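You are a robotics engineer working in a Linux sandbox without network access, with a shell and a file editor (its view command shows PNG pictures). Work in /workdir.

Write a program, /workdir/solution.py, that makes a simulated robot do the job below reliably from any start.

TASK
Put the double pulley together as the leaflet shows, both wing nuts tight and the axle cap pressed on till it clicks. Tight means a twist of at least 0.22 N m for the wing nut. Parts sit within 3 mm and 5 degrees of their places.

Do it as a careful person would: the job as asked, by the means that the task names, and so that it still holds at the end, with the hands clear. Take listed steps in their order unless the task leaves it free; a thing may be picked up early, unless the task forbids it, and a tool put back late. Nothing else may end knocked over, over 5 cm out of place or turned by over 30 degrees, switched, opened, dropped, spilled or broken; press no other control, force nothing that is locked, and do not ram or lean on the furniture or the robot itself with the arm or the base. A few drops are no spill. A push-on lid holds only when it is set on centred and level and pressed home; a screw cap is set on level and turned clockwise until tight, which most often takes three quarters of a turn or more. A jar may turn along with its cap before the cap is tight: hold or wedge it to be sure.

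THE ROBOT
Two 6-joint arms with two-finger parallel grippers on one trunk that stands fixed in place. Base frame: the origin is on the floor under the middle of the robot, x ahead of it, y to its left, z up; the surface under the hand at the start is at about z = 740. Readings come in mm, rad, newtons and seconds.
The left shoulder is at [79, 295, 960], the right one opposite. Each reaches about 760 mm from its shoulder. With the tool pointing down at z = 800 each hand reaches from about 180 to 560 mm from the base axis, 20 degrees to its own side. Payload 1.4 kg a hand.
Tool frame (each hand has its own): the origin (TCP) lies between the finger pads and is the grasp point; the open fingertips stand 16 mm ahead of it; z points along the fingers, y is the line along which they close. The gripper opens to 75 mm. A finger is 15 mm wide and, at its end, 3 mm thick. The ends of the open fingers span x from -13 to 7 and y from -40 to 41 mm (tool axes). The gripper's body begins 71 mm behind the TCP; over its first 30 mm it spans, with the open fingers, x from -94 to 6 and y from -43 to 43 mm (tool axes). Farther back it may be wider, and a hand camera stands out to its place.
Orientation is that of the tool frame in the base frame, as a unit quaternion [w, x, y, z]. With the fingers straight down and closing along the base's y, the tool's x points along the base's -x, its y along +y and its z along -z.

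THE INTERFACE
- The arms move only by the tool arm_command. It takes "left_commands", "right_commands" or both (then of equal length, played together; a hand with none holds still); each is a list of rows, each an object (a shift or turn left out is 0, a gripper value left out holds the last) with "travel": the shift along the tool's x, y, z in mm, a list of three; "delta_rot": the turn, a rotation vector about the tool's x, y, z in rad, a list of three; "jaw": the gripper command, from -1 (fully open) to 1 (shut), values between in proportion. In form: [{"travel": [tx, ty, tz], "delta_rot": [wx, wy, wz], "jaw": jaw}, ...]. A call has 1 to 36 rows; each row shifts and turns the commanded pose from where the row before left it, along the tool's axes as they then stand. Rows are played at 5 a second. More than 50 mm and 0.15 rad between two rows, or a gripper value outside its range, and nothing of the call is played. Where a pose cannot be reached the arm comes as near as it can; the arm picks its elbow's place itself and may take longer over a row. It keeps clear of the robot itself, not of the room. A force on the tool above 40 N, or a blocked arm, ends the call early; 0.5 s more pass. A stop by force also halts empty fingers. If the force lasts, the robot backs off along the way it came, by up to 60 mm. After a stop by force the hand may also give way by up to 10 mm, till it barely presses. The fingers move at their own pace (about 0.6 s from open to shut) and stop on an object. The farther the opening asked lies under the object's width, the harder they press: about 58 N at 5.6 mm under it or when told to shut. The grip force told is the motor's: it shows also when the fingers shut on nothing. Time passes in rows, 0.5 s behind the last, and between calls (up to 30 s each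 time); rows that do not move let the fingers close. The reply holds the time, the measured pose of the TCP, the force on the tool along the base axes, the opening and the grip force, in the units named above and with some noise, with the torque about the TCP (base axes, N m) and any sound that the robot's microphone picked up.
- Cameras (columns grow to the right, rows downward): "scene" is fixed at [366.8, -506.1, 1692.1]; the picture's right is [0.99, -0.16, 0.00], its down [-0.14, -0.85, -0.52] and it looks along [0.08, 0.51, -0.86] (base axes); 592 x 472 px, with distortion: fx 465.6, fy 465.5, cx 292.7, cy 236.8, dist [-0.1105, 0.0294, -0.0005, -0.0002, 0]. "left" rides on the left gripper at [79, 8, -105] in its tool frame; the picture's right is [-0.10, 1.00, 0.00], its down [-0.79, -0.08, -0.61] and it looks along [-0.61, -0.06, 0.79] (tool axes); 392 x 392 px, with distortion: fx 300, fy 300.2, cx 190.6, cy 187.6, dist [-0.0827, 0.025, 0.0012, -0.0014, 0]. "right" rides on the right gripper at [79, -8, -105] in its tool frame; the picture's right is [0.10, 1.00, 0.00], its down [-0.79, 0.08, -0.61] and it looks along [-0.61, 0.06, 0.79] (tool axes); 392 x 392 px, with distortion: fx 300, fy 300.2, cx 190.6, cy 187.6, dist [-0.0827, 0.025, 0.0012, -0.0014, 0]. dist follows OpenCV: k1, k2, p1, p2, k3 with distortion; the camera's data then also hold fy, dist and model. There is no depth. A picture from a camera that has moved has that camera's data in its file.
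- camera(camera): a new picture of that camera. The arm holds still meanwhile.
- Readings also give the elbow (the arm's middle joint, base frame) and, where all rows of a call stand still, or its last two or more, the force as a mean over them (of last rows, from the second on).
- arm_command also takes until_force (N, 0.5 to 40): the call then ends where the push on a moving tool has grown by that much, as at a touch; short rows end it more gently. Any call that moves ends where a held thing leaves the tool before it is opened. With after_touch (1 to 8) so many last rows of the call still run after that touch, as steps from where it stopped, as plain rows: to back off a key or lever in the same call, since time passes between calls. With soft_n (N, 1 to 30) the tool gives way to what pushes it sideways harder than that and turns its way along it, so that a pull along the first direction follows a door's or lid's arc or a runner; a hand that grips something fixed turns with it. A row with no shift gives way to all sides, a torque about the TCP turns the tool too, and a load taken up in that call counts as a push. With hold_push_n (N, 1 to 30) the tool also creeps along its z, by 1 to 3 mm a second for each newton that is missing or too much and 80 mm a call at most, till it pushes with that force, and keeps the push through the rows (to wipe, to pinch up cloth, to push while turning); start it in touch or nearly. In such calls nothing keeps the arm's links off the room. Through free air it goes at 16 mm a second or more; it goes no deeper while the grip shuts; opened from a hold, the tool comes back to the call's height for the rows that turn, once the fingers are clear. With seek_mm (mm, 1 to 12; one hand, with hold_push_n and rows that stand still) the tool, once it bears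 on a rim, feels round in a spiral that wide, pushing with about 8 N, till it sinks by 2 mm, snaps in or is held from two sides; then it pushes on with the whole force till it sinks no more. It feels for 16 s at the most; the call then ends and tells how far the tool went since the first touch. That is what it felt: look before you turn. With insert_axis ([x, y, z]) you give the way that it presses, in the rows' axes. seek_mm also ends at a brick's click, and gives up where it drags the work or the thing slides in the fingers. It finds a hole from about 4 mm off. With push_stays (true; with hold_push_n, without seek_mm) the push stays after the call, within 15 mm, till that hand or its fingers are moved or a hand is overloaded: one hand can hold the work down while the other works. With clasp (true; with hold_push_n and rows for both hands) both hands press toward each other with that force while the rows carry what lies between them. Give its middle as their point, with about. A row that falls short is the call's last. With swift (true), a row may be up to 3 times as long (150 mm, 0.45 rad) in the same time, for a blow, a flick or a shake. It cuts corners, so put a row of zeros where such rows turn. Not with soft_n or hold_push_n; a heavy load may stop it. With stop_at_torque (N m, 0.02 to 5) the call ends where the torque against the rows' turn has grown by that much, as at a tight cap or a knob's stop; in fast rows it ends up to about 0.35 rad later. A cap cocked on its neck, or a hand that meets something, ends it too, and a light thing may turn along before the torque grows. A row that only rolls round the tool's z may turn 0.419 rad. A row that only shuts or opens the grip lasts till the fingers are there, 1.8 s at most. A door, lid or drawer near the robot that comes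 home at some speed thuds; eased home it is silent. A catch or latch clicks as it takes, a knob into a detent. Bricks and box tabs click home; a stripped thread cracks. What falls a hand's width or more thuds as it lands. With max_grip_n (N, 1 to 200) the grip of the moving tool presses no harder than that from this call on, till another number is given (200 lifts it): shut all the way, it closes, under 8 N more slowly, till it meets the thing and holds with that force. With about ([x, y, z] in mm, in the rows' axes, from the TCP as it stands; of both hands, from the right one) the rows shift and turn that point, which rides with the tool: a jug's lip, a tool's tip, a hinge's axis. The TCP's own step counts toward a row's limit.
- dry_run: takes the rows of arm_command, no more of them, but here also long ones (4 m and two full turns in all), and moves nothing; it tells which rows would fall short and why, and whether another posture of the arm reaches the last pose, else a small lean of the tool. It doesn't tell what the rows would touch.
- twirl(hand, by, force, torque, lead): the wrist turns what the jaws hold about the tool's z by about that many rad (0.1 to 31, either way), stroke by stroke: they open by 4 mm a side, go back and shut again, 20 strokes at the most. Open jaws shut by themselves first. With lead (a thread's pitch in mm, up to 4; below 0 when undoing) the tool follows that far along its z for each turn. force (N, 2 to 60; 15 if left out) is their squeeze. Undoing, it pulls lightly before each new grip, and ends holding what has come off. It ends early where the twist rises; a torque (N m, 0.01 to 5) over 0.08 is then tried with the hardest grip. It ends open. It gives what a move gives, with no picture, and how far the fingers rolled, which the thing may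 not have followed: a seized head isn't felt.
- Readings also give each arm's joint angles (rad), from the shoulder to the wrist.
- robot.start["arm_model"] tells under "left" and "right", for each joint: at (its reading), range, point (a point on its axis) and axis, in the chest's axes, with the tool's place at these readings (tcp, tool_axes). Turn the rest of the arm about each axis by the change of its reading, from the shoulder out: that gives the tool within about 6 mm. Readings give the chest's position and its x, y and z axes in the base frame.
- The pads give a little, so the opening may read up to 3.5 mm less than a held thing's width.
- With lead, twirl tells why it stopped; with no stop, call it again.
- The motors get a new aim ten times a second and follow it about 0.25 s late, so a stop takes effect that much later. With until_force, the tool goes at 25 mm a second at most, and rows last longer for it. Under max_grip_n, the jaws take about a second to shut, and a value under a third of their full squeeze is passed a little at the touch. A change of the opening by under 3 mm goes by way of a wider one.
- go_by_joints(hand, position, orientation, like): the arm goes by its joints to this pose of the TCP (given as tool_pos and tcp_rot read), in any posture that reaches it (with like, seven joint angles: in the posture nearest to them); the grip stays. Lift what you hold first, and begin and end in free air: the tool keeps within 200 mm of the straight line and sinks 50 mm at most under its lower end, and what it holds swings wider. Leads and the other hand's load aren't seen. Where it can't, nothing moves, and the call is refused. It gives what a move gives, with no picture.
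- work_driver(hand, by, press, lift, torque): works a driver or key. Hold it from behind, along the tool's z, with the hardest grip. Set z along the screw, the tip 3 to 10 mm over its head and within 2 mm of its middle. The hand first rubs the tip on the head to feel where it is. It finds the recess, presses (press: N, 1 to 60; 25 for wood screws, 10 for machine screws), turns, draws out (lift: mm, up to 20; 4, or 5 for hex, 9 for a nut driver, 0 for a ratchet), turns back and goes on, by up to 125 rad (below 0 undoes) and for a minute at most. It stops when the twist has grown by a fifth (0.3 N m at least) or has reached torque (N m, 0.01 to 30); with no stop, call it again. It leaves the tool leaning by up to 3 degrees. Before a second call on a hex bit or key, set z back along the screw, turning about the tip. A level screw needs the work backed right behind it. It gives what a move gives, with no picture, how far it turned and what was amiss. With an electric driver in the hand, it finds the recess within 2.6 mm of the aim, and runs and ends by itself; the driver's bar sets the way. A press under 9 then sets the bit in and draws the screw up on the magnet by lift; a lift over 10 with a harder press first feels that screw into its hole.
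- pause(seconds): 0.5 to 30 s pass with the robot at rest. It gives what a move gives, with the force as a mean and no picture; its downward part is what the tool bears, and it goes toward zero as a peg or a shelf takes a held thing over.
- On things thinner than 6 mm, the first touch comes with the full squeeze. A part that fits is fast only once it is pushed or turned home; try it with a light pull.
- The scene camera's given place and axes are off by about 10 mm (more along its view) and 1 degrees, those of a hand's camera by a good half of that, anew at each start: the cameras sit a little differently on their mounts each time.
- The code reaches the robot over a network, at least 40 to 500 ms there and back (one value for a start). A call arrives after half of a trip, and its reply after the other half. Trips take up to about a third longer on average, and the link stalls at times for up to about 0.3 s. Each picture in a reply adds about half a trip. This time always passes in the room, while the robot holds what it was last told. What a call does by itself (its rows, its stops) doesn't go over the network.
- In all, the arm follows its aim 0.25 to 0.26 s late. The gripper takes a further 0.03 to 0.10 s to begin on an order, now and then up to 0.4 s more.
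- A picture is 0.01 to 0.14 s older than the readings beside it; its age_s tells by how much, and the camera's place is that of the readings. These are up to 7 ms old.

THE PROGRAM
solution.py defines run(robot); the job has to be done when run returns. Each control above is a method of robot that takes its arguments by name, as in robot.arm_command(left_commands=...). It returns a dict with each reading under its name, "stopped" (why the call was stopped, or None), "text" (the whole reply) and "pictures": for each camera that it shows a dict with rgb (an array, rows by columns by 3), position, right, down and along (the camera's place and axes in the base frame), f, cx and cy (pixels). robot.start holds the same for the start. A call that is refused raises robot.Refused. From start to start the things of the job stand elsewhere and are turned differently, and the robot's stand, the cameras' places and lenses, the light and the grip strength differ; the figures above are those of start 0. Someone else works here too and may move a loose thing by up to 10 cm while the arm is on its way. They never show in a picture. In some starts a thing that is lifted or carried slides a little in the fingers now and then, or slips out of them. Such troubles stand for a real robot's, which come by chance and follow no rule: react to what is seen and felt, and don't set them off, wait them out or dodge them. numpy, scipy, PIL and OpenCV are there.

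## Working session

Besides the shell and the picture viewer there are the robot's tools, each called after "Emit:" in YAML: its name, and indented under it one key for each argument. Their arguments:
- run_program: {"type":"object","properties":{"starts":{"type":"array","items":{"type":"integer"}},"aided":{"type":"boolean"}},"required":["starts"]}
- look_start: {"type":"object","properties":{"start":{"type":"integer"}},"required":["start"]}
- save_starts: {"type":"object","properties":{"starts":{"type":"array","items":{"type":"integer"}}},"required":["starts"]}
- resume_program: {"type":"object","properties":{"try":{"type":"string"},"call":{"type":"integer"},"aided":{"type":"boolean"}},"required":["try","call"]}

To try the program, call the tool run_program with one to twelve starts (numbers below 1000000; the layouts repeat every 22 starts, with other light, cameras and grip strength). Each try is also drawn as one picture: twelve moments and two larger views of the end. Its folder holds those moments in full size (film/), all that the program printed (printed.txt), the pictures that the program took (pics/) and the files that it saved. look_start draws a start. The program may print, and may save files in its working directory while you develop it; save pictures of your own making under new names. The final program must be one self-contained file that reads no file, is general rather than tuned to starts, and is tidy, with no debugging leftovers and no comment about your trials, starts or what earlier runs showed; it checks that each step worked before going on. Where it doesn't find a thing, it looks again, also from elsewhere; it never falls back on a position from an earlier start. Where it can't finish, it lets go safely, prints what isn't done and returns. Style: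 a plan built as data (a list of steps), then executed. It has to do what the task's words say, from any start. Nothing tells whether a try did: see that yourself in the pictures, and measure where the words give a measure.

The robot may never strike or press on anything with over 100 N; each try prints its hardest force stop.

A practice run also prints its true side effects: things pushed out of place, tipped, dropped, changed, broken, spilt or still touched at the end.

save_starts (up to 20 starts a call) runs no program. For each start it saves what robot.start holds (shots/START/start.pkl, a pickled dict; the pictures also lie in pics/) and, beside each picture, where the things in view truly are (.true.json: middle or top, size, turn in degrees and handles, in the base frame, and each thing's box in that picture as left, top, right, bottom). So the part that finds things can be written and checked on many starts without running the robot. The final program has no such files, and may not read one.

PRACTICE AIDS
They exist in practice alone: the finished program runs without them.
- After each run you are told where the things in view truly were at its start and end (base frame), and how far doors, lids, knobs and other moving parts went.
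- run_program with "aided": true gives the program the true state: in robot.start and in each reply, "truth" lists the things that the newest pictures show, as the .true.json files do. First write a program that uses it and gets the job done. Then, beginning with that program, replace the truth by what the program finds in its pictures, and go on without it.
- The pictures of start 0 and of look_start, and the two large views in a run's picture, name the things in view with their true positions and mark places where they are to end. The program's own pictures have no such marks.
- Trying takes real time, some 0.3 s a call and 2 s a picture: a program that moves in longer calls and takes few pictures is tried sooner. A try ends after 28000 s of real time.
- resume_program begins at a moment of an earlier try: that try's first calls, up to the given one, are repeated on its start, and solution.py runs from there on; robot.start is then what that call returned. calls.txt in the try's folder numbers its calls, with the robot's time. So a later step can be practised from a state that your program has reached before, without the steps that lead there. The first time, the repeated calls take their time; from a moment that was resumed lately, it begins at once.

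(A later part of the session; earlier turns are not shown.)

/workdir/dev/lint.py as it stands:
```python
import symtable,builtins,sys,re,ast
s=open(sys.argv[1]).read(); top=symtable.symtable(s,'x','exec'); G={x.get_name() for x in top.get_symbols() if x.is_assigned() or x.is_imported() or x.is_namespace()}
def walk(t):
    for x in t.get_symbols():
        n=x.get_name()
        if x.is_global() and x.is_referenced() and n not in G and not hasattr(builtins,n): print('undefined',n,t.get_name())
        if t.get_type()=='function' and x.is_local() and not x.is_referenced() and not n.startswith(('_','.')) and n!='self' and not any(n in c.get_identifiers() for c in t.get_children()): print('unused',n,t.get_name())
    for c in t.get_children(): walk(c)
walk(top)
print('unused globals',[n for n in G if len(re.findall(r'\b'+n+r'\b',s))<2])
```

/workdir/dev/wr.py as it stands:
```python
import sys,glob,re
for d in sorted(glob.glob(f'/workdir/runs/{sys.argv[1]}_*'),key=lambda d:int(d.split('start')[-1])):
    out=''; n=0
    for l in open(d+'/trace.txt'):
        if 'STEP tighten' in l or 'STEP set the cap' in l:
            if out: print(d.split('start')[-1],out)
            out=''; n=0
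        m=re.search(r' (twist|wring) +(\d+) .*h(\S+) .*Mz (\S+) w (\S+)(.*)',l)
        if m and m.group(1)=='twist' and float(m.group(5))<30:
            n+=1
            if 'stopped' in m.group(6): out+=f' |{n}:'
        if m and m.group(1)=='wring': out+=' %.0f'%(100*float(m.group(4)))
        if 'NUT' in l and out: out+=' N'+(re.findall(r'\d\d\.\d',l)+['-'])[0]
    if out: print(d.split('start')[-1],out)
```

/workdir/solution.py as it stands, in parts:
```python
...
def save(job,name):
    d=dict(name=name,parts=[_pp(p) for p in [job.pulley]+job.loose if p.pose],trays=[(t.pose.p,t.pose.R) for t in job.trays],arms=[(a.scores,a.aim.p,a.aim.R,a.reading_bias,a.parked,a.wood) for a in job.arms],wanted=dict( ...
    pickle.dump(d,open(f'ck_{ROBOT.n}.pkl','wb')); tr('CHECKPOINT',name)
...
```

```bash
cd /workdir; cat src/*.py > solution.py; python dev/lint.py solution.py | grep -v unused; python -m py_compile solution.py; md5sum solution.py; mkdir -p tmp/src_044; cp src/*.py tmp/src_044/; uptime; ls -la --time-style=full-iso runs/043_start120 | head -20; grep "CHECKPOINT\|PRINT\|STEP\|pick_up\|put_down\|NUT\|limit" runs/043_start120/trace.txt | cut -c1-170; python dev/wr.py 043; ls -ld --time-style=full-iso runs/042_*/film.png | awk '{print $7,$9}' | sort
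```

```text
4f96d977b15462a1877a1a1d666970ec  solution.py
 04:10:45 up 22:02,  0 users,  load average: 0.01, 0.01, 0.00
total 29024
drwxr-xr-x   5 agent agent     4096 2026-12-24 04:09:38.471412063 +0000 .
drwxr-xr-x 149 agent agent     4096 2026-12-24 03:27:40.635525136 +0000 ..
-rw-r--r--   1 agent agent    16394 1970-01-01 00:00:00.000000000 +0000 calls.txt
-rw-r--r--   1 agent agent     4355 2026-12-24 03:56:54.376444368 +0000 ck_170.pkl
-rw-r--r--   1 agent agent     4356 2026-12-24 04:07:20.471418260 +0000 ck_235.pkl
-rw-r--r--   1 agent agent     4417 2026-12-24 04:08:10.111404337 +0000 ck_262.pkl
-rw-r--r--   1 agent agent     4263 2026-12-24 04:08:54.425148317 +0000 ck_277.pkl
-rw-r--r--   1 agent agent     4320 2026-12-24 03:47:57.831855460 +0000 ck_92.pkl
drwxr-xr-x   2 agent agent     4096 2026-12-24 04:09:38.439412064 +0000 film
-rw-r--r--   1 agent agent  1238962 1970-01-01 00:00:00.000000000 +0000 film.png
-rw-r--r--   1 agent agent 28276975 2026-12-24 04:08:58.652594494 +0000 log.pkl
drwxr-xr-x   2 agent agent     4096 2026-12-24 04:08:54.419414041 +0000 ov
drwxr-xr-x   2 agent agent     4096 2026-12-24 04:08:54.117746062 +0000 pics
-rw-r--r--   1 agent agent        0 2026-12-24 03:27:41.179444795 +0000 printed.txt
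-rw-r--r--   1 agent agent    89064 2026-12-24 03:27:40.641650431 +0000 solution.py
-rw-r--r--   1 agent agent    28137 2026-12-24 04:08:58.652594494 +0000 trace.txt
[0 0s] STEP tighten the first wing nut
[92 924s] CHECKPOINT survey
[92 924s] pick_up frame right held [ 0.   0.  57.5] lean 0 cost 0.45
[100 945s]       r pick_up 2 [ 474.46 -134.06  796.18] h21.8 lag [-0.79 -0.36  0.55] F [-0.6 -0.6  1. ] Mz 0.02 w 6.8  
[100 945s] put_down frame right held [-0.09  0.   56.18] lean 0 cost 0.45
[107 956s]       r put_down 2 [298.04  -0.47 797.51] h88.9 lag [-4.57 -0.62 -9.03] F [-0.9  0.5 -5.5] Mz 0.0 w 6.8  
[121 978s] NUT (np.float64(47.0), 66)
[170 1112s] NUT (np.float64(40.0), 157)
[170 1112s] CHECKPOINT tighten the first wing nut True real 1753
[170 1112s] STEP tighten the second wing nut
[184 1144s] NUT (np.float64(47.0), 157)
[235 1279s] NUT (np.float64(40.0), 145)
[235 1279s] CHECKPOINT tighten the second wing nut True real 2379
[235 1279s] STEP set the cap on the axle
[235 1279s] pick_up cap right held [ 0.  0. 16.] lean 0 cost 0.42
[247 1300s]       r pick_up 2 [ 415.43 -529.94  755.67] h-33.0 lag [-0.75 -1.45  7.38] F [ 0.4 -0.4  2.7] Mz -0.02 w 16.6  
[262 1320s] CHECKPOINT set the cap on the axle True real 2428
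[262 1320s] STEP press the cap till it clicks
[277 1338s] CHECKPOINT press the cap till it clicks True real 2473
120  |13: 2 21 27 28 30 29 30 32 32 N40.0
120  |13: -2 17 22 26 26 29 30 28 35 39 N40.0
00:00:00.000000000 runs/042_start110/film.png
00:00:00.000000000 runs/042_start111/film.png
00:00:00.000000000 runs/042_start112/film.png
00:00:00.000000000 runs/042_start113/film.png
00:00:00.000000000 runs/042_start114/film.png
00:00:00.000000000 runs/042_start115/film.png
00:00:00.000000000 runs/042_start116/film.png
00:00:00.000000000 runs/042_start117/film.png
00:00:00.000000000 runs/042_start118/film.png
00:00:00.000000000 runs/042_start119/film.png
00:00:00.000000000 runs/042_start120/film.png
00:00:00.000000000 runs/042_start98/film.png
```

```bash
cd /workdir && md5sum solution.py tmp/final_042/solution.py && diff tmp/final_042/solution.py solution.py; wc -l solution.py; uptime; nproc
```

```text
4f96d977b15462a1877a1a1d666970ec  solution.py
f9472a210c27449a0979ec6af06f67e8  tmp/final_042/solution.py
1061a1062
>     sink: float = 3.0           # so far under a post's top it must get to count as being on the post
1065,1066c1066,1067
<     "frame": Grip(8, 24), "spacer": Grip(16, 0), "wheel": Grip(52, 0), "cap": Grip(18, 0),
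<     "wing nut": Grip(16, 0, True, 0.9), "eye plate": Grip(59, -8, True, 0.9), "cheek plate": Grip(59, -8, True, 0.9),
---
>     "frame": Grip(8, 24), "stack": Grip(8, 41.5), "spacer": Grip(16, 0), "wheel": Grip(52, 0), "cap": Grip(18, 0),
>     "wing nut": Grip(16, 0, True, 0.9, 1.9), "eye plate": Grip(59, -8, True, 0.9), "cheek plate": Grip(59, -8, True, 0.9),
1132c1133
<     grip, found = GRIPS[part.kind], []
---
>     grip, found = GRIPS["stack" if part.fitted else part.kind], []
1419c1420
<         arm = grasp.arm
---
>         arm, grip = grasp.arm, GRIPS[part.kind]
1430c1431
<             self.line_up(part, grasp, over, spin(2, over(0).heading) @ [ahead - GRIPS[part.kind].lead, aside, 0])
---
>             self.line_up(part, grasp, over, spin(2, over(0).heading) @ [ahead - grip.lead, aside, 0])
1435c1436
<             if gap() <= -3:
---
>             if gap() <= -grip.sink:
1510a1512,1516
>     def stands_within(self, distance, angle):
>         """Whether the frame is that near to its place between the arms."""
>         pose = self.pulley.pose
>         return apart(pose.p, WORK_SPOT) < distance and abs(wrapped(pose.yaw - np.pi / 2, np.pi)) < angle
> 
1512c1518
<         """Stands the frame crosswise between the arms."""
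---
>         """Carries the frame by its axle, with all that is on it, and stands it crosswise between the arms."""
1528c1534
<         if apart(frame.pose.p, pose.p) > 20 or abs(wrapped(frame.pose.yaw - pose.yaw)) > 20 * DEG:
---
>         if not self.stands_within(20, 20 * DEG):
1707c1713
<     """Does one step. After any trouble the hands are freed and the table is surveyed anew for the next go."""
---
>     """Does one step. After any trouble the hands are freed, the table is surveyed anew and a strayed pulley is fetched back."""
1712a1719,1720
>                 if job.pulley.fitted and not job.stands_within(30, 25 * DEG):
>                     job.set_out_frame()
1741 solution.py
 04:11:03 up 22:03,  0 users,  load average: 0.00, 0.01, 0.00
2
```

```bash
cd /workdir && for d in runs/042_start* runs/041_start* runs/043*; do if [ -d $d/pics ]; then f=$(ls -tr $d/pics | head -1); l=$(ls -t $d/pics | head -1); echo $d $(stat -c %y $d/pics/$f | cut -c12-19) $(stat -c %y $d/pics/$l | cut -c12-19) $(wc -l < $d/calls.txt); fi; done; ls runs | tail -30
```

```text
runs/042_start110 00:00:00 00:00:00 648
runs/042_start111 00:00:00 00:00:00 595
runs/042_start112 00:00:00 00:00:00 750
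runs/042_start113 00:00:00 00:00:00 661
runs/042_start114 00:00:00 00:00:00 703
runs/042_start115 00:00:00 00:00:00 719
runs/042_start116 00:00:00 00:00:00 745
runs/042_start117 00:00:00 00:00:00 671
runs/042_start118 00:00:00 00:00:00 621
runs/042_start119 00:00:00 00:00:00 623
runs/042_start120 00:00:00 00:00:00 963
runs/042_start98 00:00:00 00:00:00 804
runs/041_start100 00:00:00 00:00:00 738
runs/041_start101 00:00:00 00:00:00 713
runs/041_start102 00:00:00 00:00:00 633
runs/041_start103 00:00:00 00:00:00 808
runs/041_start104 00:00:00 00:00:00 620
runs/041_start105 00:00:00 00:00:00 638
runs/041_start106 00:00:00 00:00:00 659
runs/041_start107 00:00:00 00:00:00 790
runs/041_start108 00:00:00 00:00:00 593
runs/041_start109 00:00:00 00:00:00 594
runs/041_start98 00:00:00 00:00:00 576
runs/041_start99 00:00:00 00:00:00 611
runs/043_start120 00:00:00 00:00:00 717
037_start96
037_start97
038_start94
039_start94
040_start94
041_start100
041_start101
041_start102
041_start103
041_start104
041_start105
041_start106
041_start107
041_start108
041_start109
041_start98
041_start99
042_start110
042_start111
042_start112
042_start113
042_start114
042_start115
042_start116
042_start117
042_start118
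042_start119
042_start120
042_start98
043_start120
```

Emit:
run_program:
  starts: [121,122,123,124]

```text
start 121: the program ran to its end; ended at 1090 s after 607 calls; force stops 0; side effects: none; picture: runs/044_start121/film.png
truly, at the start (base frame, mm): pulley frame middle [655.0, -128.0, 766.0], turned 97.0 degrees; pulley wheel middle [563.0, -26.0, 746.0], turned 5.0 degrees; cheek plate middle [539.0, 230.0, 760.0], turned -84.0 degrees; eye plate middle [435.0, 221.0, 760.0], turned -84.0 degrees; brass spacer middle [333.0, -125.0, 747.0], turned 134.0 degrees; brass spacer middle [537.0, -116.0, 747.0], turned -107.0 degrees; pulley wheel middle [499.0, -268.0, 750.0], turned -49.0 degrees; brass spacer middle [412.0, -434.0, 751.0], turned 104.0 degrees; brass spacer middle [484.0, -152.0, 747.0], turned -55.0 degrees; wing nut middle [406.0, -102.0, 750.0], turned 83.0 degrees; wing nut middle [409.0, -214.0, 750.0], turned -25.0 degrees; axle cap middle [556.0, -175.0, 747.0], turned -80.0 degrees; plate tray middle [490.0, 221.0, 749.0], turned -84.0 degrees; wheel tray middle [503.0, -354.0, 747.0], turned -88.0 degrees
truly, at the end (base frame, mm): pulley frame middle [295.0, -1.0, 766.0], turned 88.0 degrees; cheek plate middle [295.0, -1.0, 778.0], turned -92.0 degrees; eye plate middle [295.0, 6.0, 760.0], turned -92.0 degrees; wing nut middle [297.0, 49.0, 790.0], turned -21.0 degrees; wing nut middle [293.0, -51.0, 790.0], turned 135.0 degrees; wheel tray middle [502.0, -354.0, 747.0], turned -88.0 degrees; plate tray middle [490.0, 221.0, 749.0], turned -84.0 degrees
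The pulley is put together, its wing nuts are tight and its cap has clicked.

start 122: the program ran to its end; ended at 1463 s after 754 calls; force stops 0; side effects: none; picture: runs/044_start122/film.png
truly, at the start (base frame, mm): pulley frame middle [410.0, 89.0, 766.0], turned 55.0 degrees; pulley wheel middle [574.0, 152.0, 746.0], turned 90.0 degrees; cheek plate middle [607.0, 364.0, 760.0], turned -114.0 degrees; eye plate middle [512.0, 408.0, 760.0], turned -114.0 degrees; brass spacer middle [732.0, -155.0, 747.0], turned -143.0 degrees; brass spacer middle [444.0, -350.0, 747.0], turned -27.0 degrees; pulley wheel middle [656.0, -43.0, 746.0], turned 81.0 degrees; brass spacer middle [652.0, 66.0, 747.0], turned -160.0 degrees; brass spacer middle [580.0, 98.0, 747.0], turned -78.0 degrees; wing nut middle [515.0, -303.0, 754.0], turned -180.0 degrees; wing nut middle [544.0, -168.0, 754.0], turned 174.0 degrees; axle cap middle [543.0, -357.0, 747.0], turned 68.0 degrees; plate tray middle [560.0, 380.0, 749.0], turned -114.0 degrees; wheel tray middle [568.0, -197.0, 747.0], turned -90.0 degrees
truly, at the end (base frame, mm): pulley frame middle [304.0, 1.0, 766.0], turned 88.0 degrees; cheek plate middle [304.0, 1.0, 778.0], turned 89.0 degrees; eye plate middle [304.0, -6.0, 760.0], turned 89.0 degrees; pulley wheel middle [304.0, 2.0, 768.0], turned 139.0 degrees; wing nut middle [305.0, 51.0, 790.0], turned 140.0 degrees; wing nut middle [302.0, -49.0, 790.0], turned 162.0 degrees; axle cap middle [304.0, 1.0, 788.0], turned 116.0 degrees; plate tray middle [560.0, 380.0, 749.0], turned -114.0 degrees
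Trying to put a lower spacer on the first post: the spacer is not where it was.
The pulley is put together, its wing nuts are tight and its cap has clicked.

start 123: the program ran to its end; ended at 1359 s after 719 calls; force stops 0; side effects: none; picture: runs/044_start123/film.png
truly, at the start (base frame, mm): pulley frame middle [621.0, -10.0, 766.0], turned 12.0 degrees; pulley wheel middle [304.0, -400.0, 746.0], turned 45.0 degrees; cheek plate middle [549.0, 202.0, 760.0], turned -88.0 degrees; eye plate middle [444.0, 199.0, 760.0], turned -88.0 degrees; brass spacer middle [606.0, -427.0, 751.0], turned 139.0 degrees; brass spacer middle [444.0, -395.0, 751.0], turned 35.0 degrees; pulley wheel middle [517.0, -438.0, 750.0], turned -78.0 degrees; brass spacer middle [670.0, -234.0, 747.0], turned -101.0 degrees; brass spacer middle [428.0, -190.0, 747.0], turned 141.0 degrees; wing nut middle [460.0, -447.0, 754.0], turned -86.0 degrees; wing nut middle [613.0, -184.0, 750.0], turned 116.0 degrees; axle cap middle [429.0, -315.0, 751.0], turned 68.0 degrees; plate tray middle [499.0, 196.0, 749.0], turned -88.0 degrees; wheel tray middle [518.0, -347.0, 747.0], turned -90.0 degrees
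truly, at the end (base frame, mm): pulley frame middle [299.0, 2.0, 766.0], turned 90.0 degrees; pulley wheel middle [299.0, 2.0, 750.0], turned 144.0 degrees; cheek plate middle [299.0, 2.0, 778.0], turned 90.0 degrees; eye plate middle [299.0, -5.0, 760.0], turned 90.0 degrees; pulley wheel middle [299.0, 2.0, 768.0], turned 12.0 degrees; wing nut middle [299.0, 52.0, 790.0], turned 147.0 degrees; wing nut middle [299.0, -48.0, 790.0], turned 150.0 degrees; axle cap middle [299.0, 2.0, 788.0], turned 70.0 degrees; wheel tray middle [517.0, -347.0, 747.0], turned -90.0 degrees; plate tray middle [499.0, 196.0, 749.0], turned -88.0 degrees
Trying to put a lower spacer on the first post: the spacer is not where it was.
The pulley is put together, its wing nuts are tight and its cap has clicked.

start 124: the program ran to its end; ended at 1224 s after 640 calls; force stops 0; side effects: none; picture: runs/044_start124/film.png
truly, at the start (base frame, mm): pulley frame middle [357.0, -109.0, 766.0], turned -176.0 degrees; pulley wheel middle [509.0, -370.0, 750.0], turned -50.0 degrees; cheek plate middle [535.0, 248.0, 760.0], turned -94.0 degrees; eye plate middle [430.0, 256.0, 760.0], turned -94.0 degrees; brass spacer middle [642.0, -150.0, 747.0], turned -81.0 degrees; brass spacer middle [642.0, -52.0, 747.0], turned -51.0 degrees; pulley wheel middle [433.0, -352.0, 750.0], turned -96.0 degrees; brass spacer middle [591.0, -44.0, 747.0], turned 26.0 degrees; brass spacer middle [617.0, -416.0, 751.0], turned -99.0 degrees; wing nut middle [542.0, 20.0, 750.0], turned -110.0 degrees; wing nut middle [524.0, -218.0, 750.0], turned -164.0 degrees; axle cap middle [499.0, -9.0, 747.0], turned -21.0 degrees; plate tray middle [484.0, 247.0, 749.0], turned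 -94.0 degrees; wheel tray middle [520.0, -392.0, 747.0], turned -105.0 degrees
truly, at the end (base frame, mm): pulley frame middle [303.0, 4.0, 766.0], turned -92.0 degrees; pulley wheel middle [303.0, 4.0, 768.0], turned -42.0 degrees; cheek plate middle [303.0, 4.0, 778.0], turned 88.0 degrees; eye plate middle [303.0, -4.0, 760.0], turned 88.0 degrees; pulley wheel middle [303.0, 4.0, 750.0], turned -18.0 degrees; brass spacer middle [301.0, -46.0, 769.0], turned -91.0 degrees; wing nut middle [305.0, 54.0, 790.0], turned 159.0 degrees; wing nut middle [301.0, -46.0, 790.0], turned 136.0 degrees; axle cap middle [303.0, 4.0, 788.0], turned 47.0 degrees; wheel tray middle [521.0, -391.0, 747.0], turned -105.0 degrees; blue tray middle [413.0, 733.0, 755.0], turned -90.0 degrees; plate tray middle [484.0, 247.0, 749.0], turned -94.0 degrees
The pulley is put together, its wing nuts are tight and its cap has clicked.
```

```bash
cd /workdir && md5sum solution.py && ls runs/044_start121 runs/044_start121/film && python3 - <<'E'
import glob,os,re
from PIL import Image, ImageDraw
runs=[f'runs/042_start{n}' for n in range(115,121)]+[f'runs/044_start{n}' for n in range(121,125)]
W=392
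im=Image.new('RGB',(W*4,W*3))
for i,r in enumerate(runs):
    p=sorted(glob.glob(r+'/pics/*.png'),key=lambda s:int(re.match(r'\d+',os.path.basename(s)).group()))[-1]
    t=Image.open(p).convert('RGB').resize((W,W))
    ImageDraw.Draw(t).text((4,4),r[5:]+' '+os.path.basename(p),fill=(255,0,0))
    im.paste(t,(W*(i%4),W*(i//4)))
im.save('tmp/ends_last10.png')
E
for n in 121 122 123 124; do echo == $n; grep -n -i -E "click|thud|crack" runs/044_start$n/calls.txt | tail -3; cat runs/044_start$n/printed.txt | tail -5; done
```

```text
4f96d977b15462a1877a1a1d666970ec  solution.py
runs/044_start121:
calls.txt
film
film.png
pics
printed.txt
solution.py

runs/044_start121/film:
00_0s.png
01_43s.png
02_70s.png
03_111s.png
04_194s.png
05_271s.png
06_336s.png
07_473s.png
08_664s.png
09_871s.png
10_970s.png
11_1090s.png
== 121
The pulley is put together, its wing nuts are tight and its cap has clicked.
== 122
Trying to put a lower spacer on the first post: the spacer is not where it was.
The pulley is put together, its wing nuts are tight and its cap has clicked.
== 123
Trying to put a lower spacer on the first post: the spacer is not where it was.
The pulley is put together, its wing nuts are tight and its cap has clicked.
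== 124
The pulley is put together, its wing nuts are tight and its cap has clicked.
```

View /workdir/tmp/ends_last10.png

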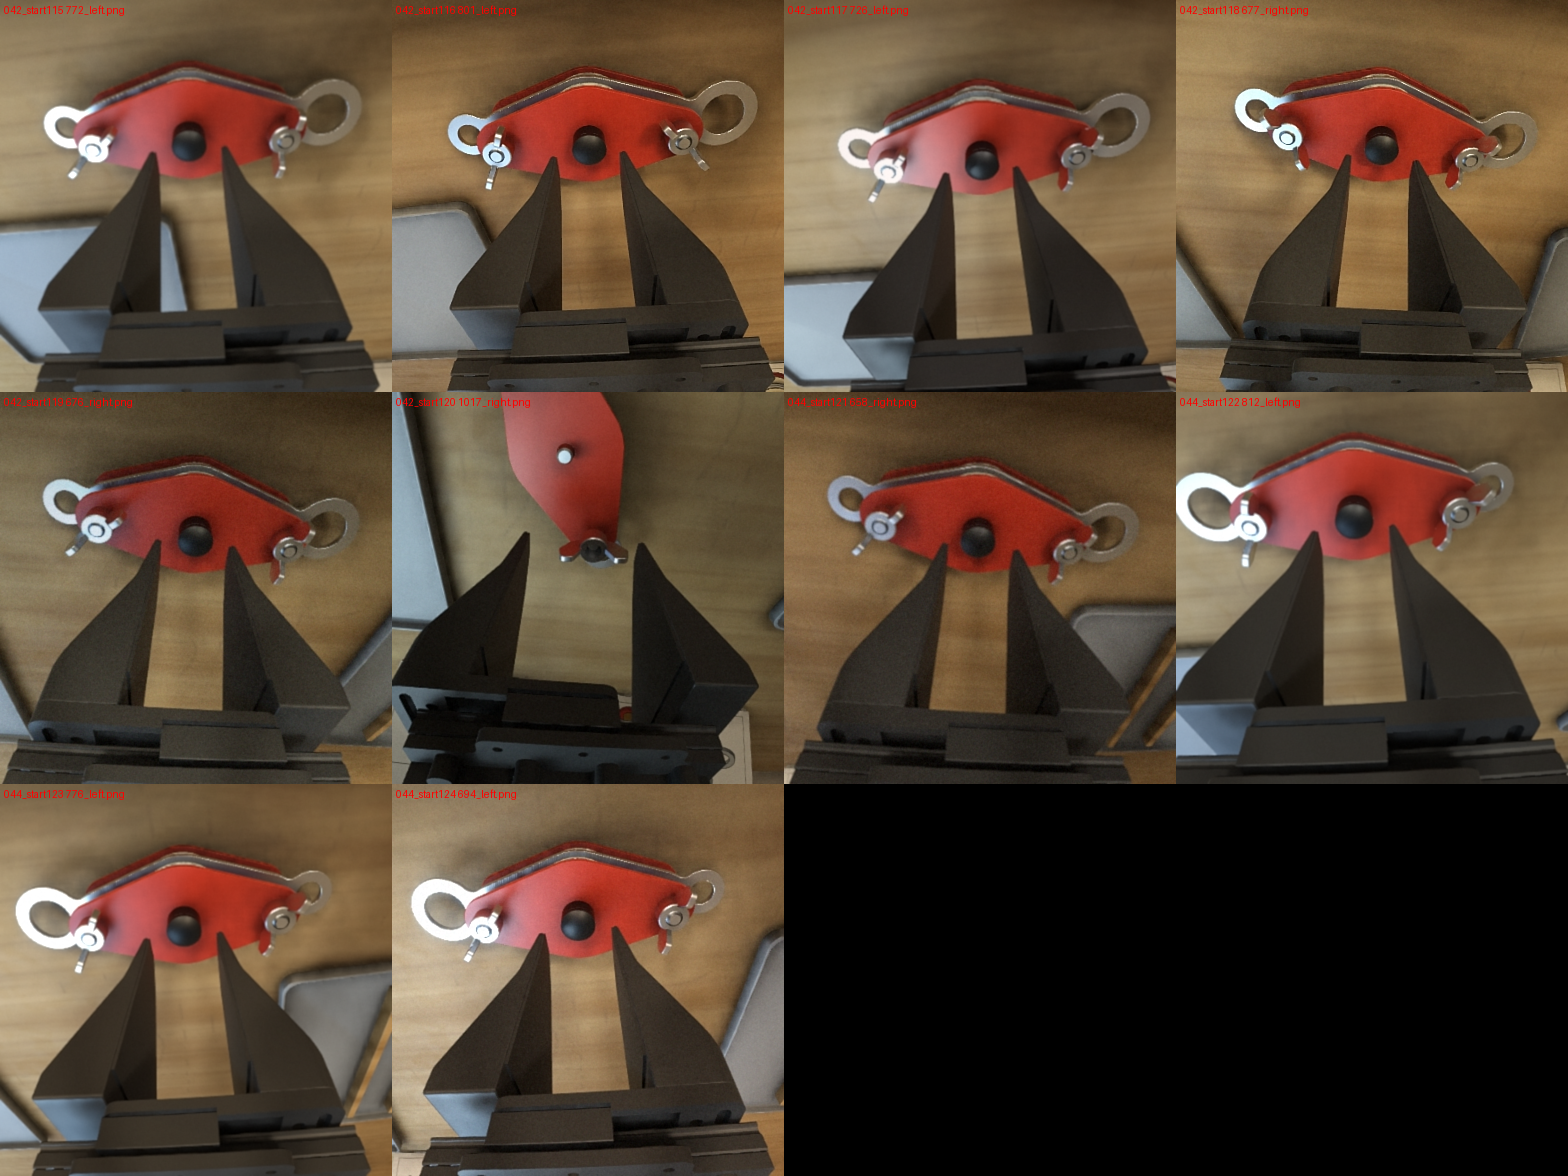

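View /workdir/runs/044_start121/film.png

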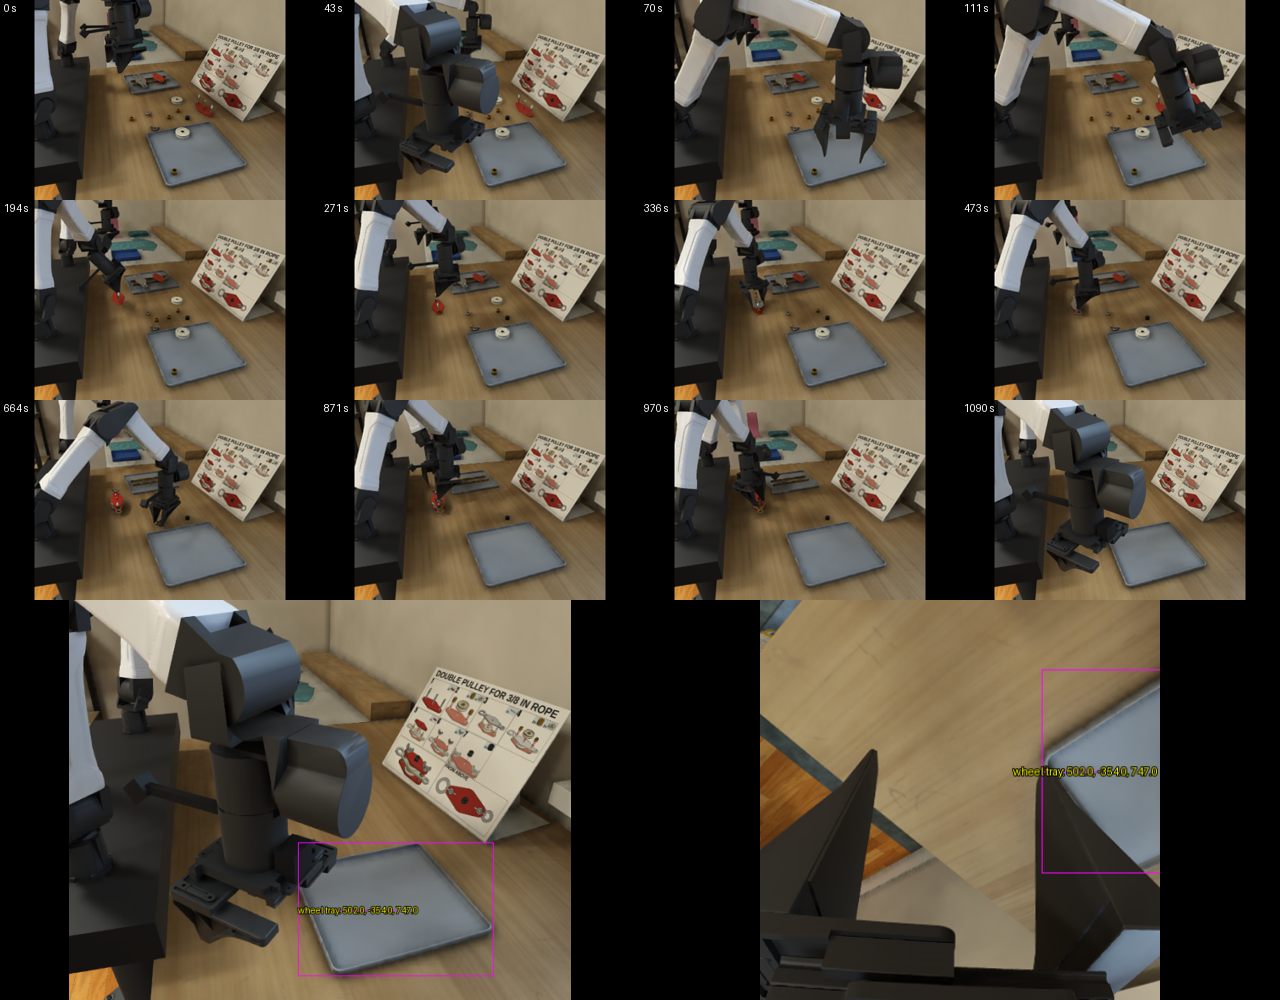

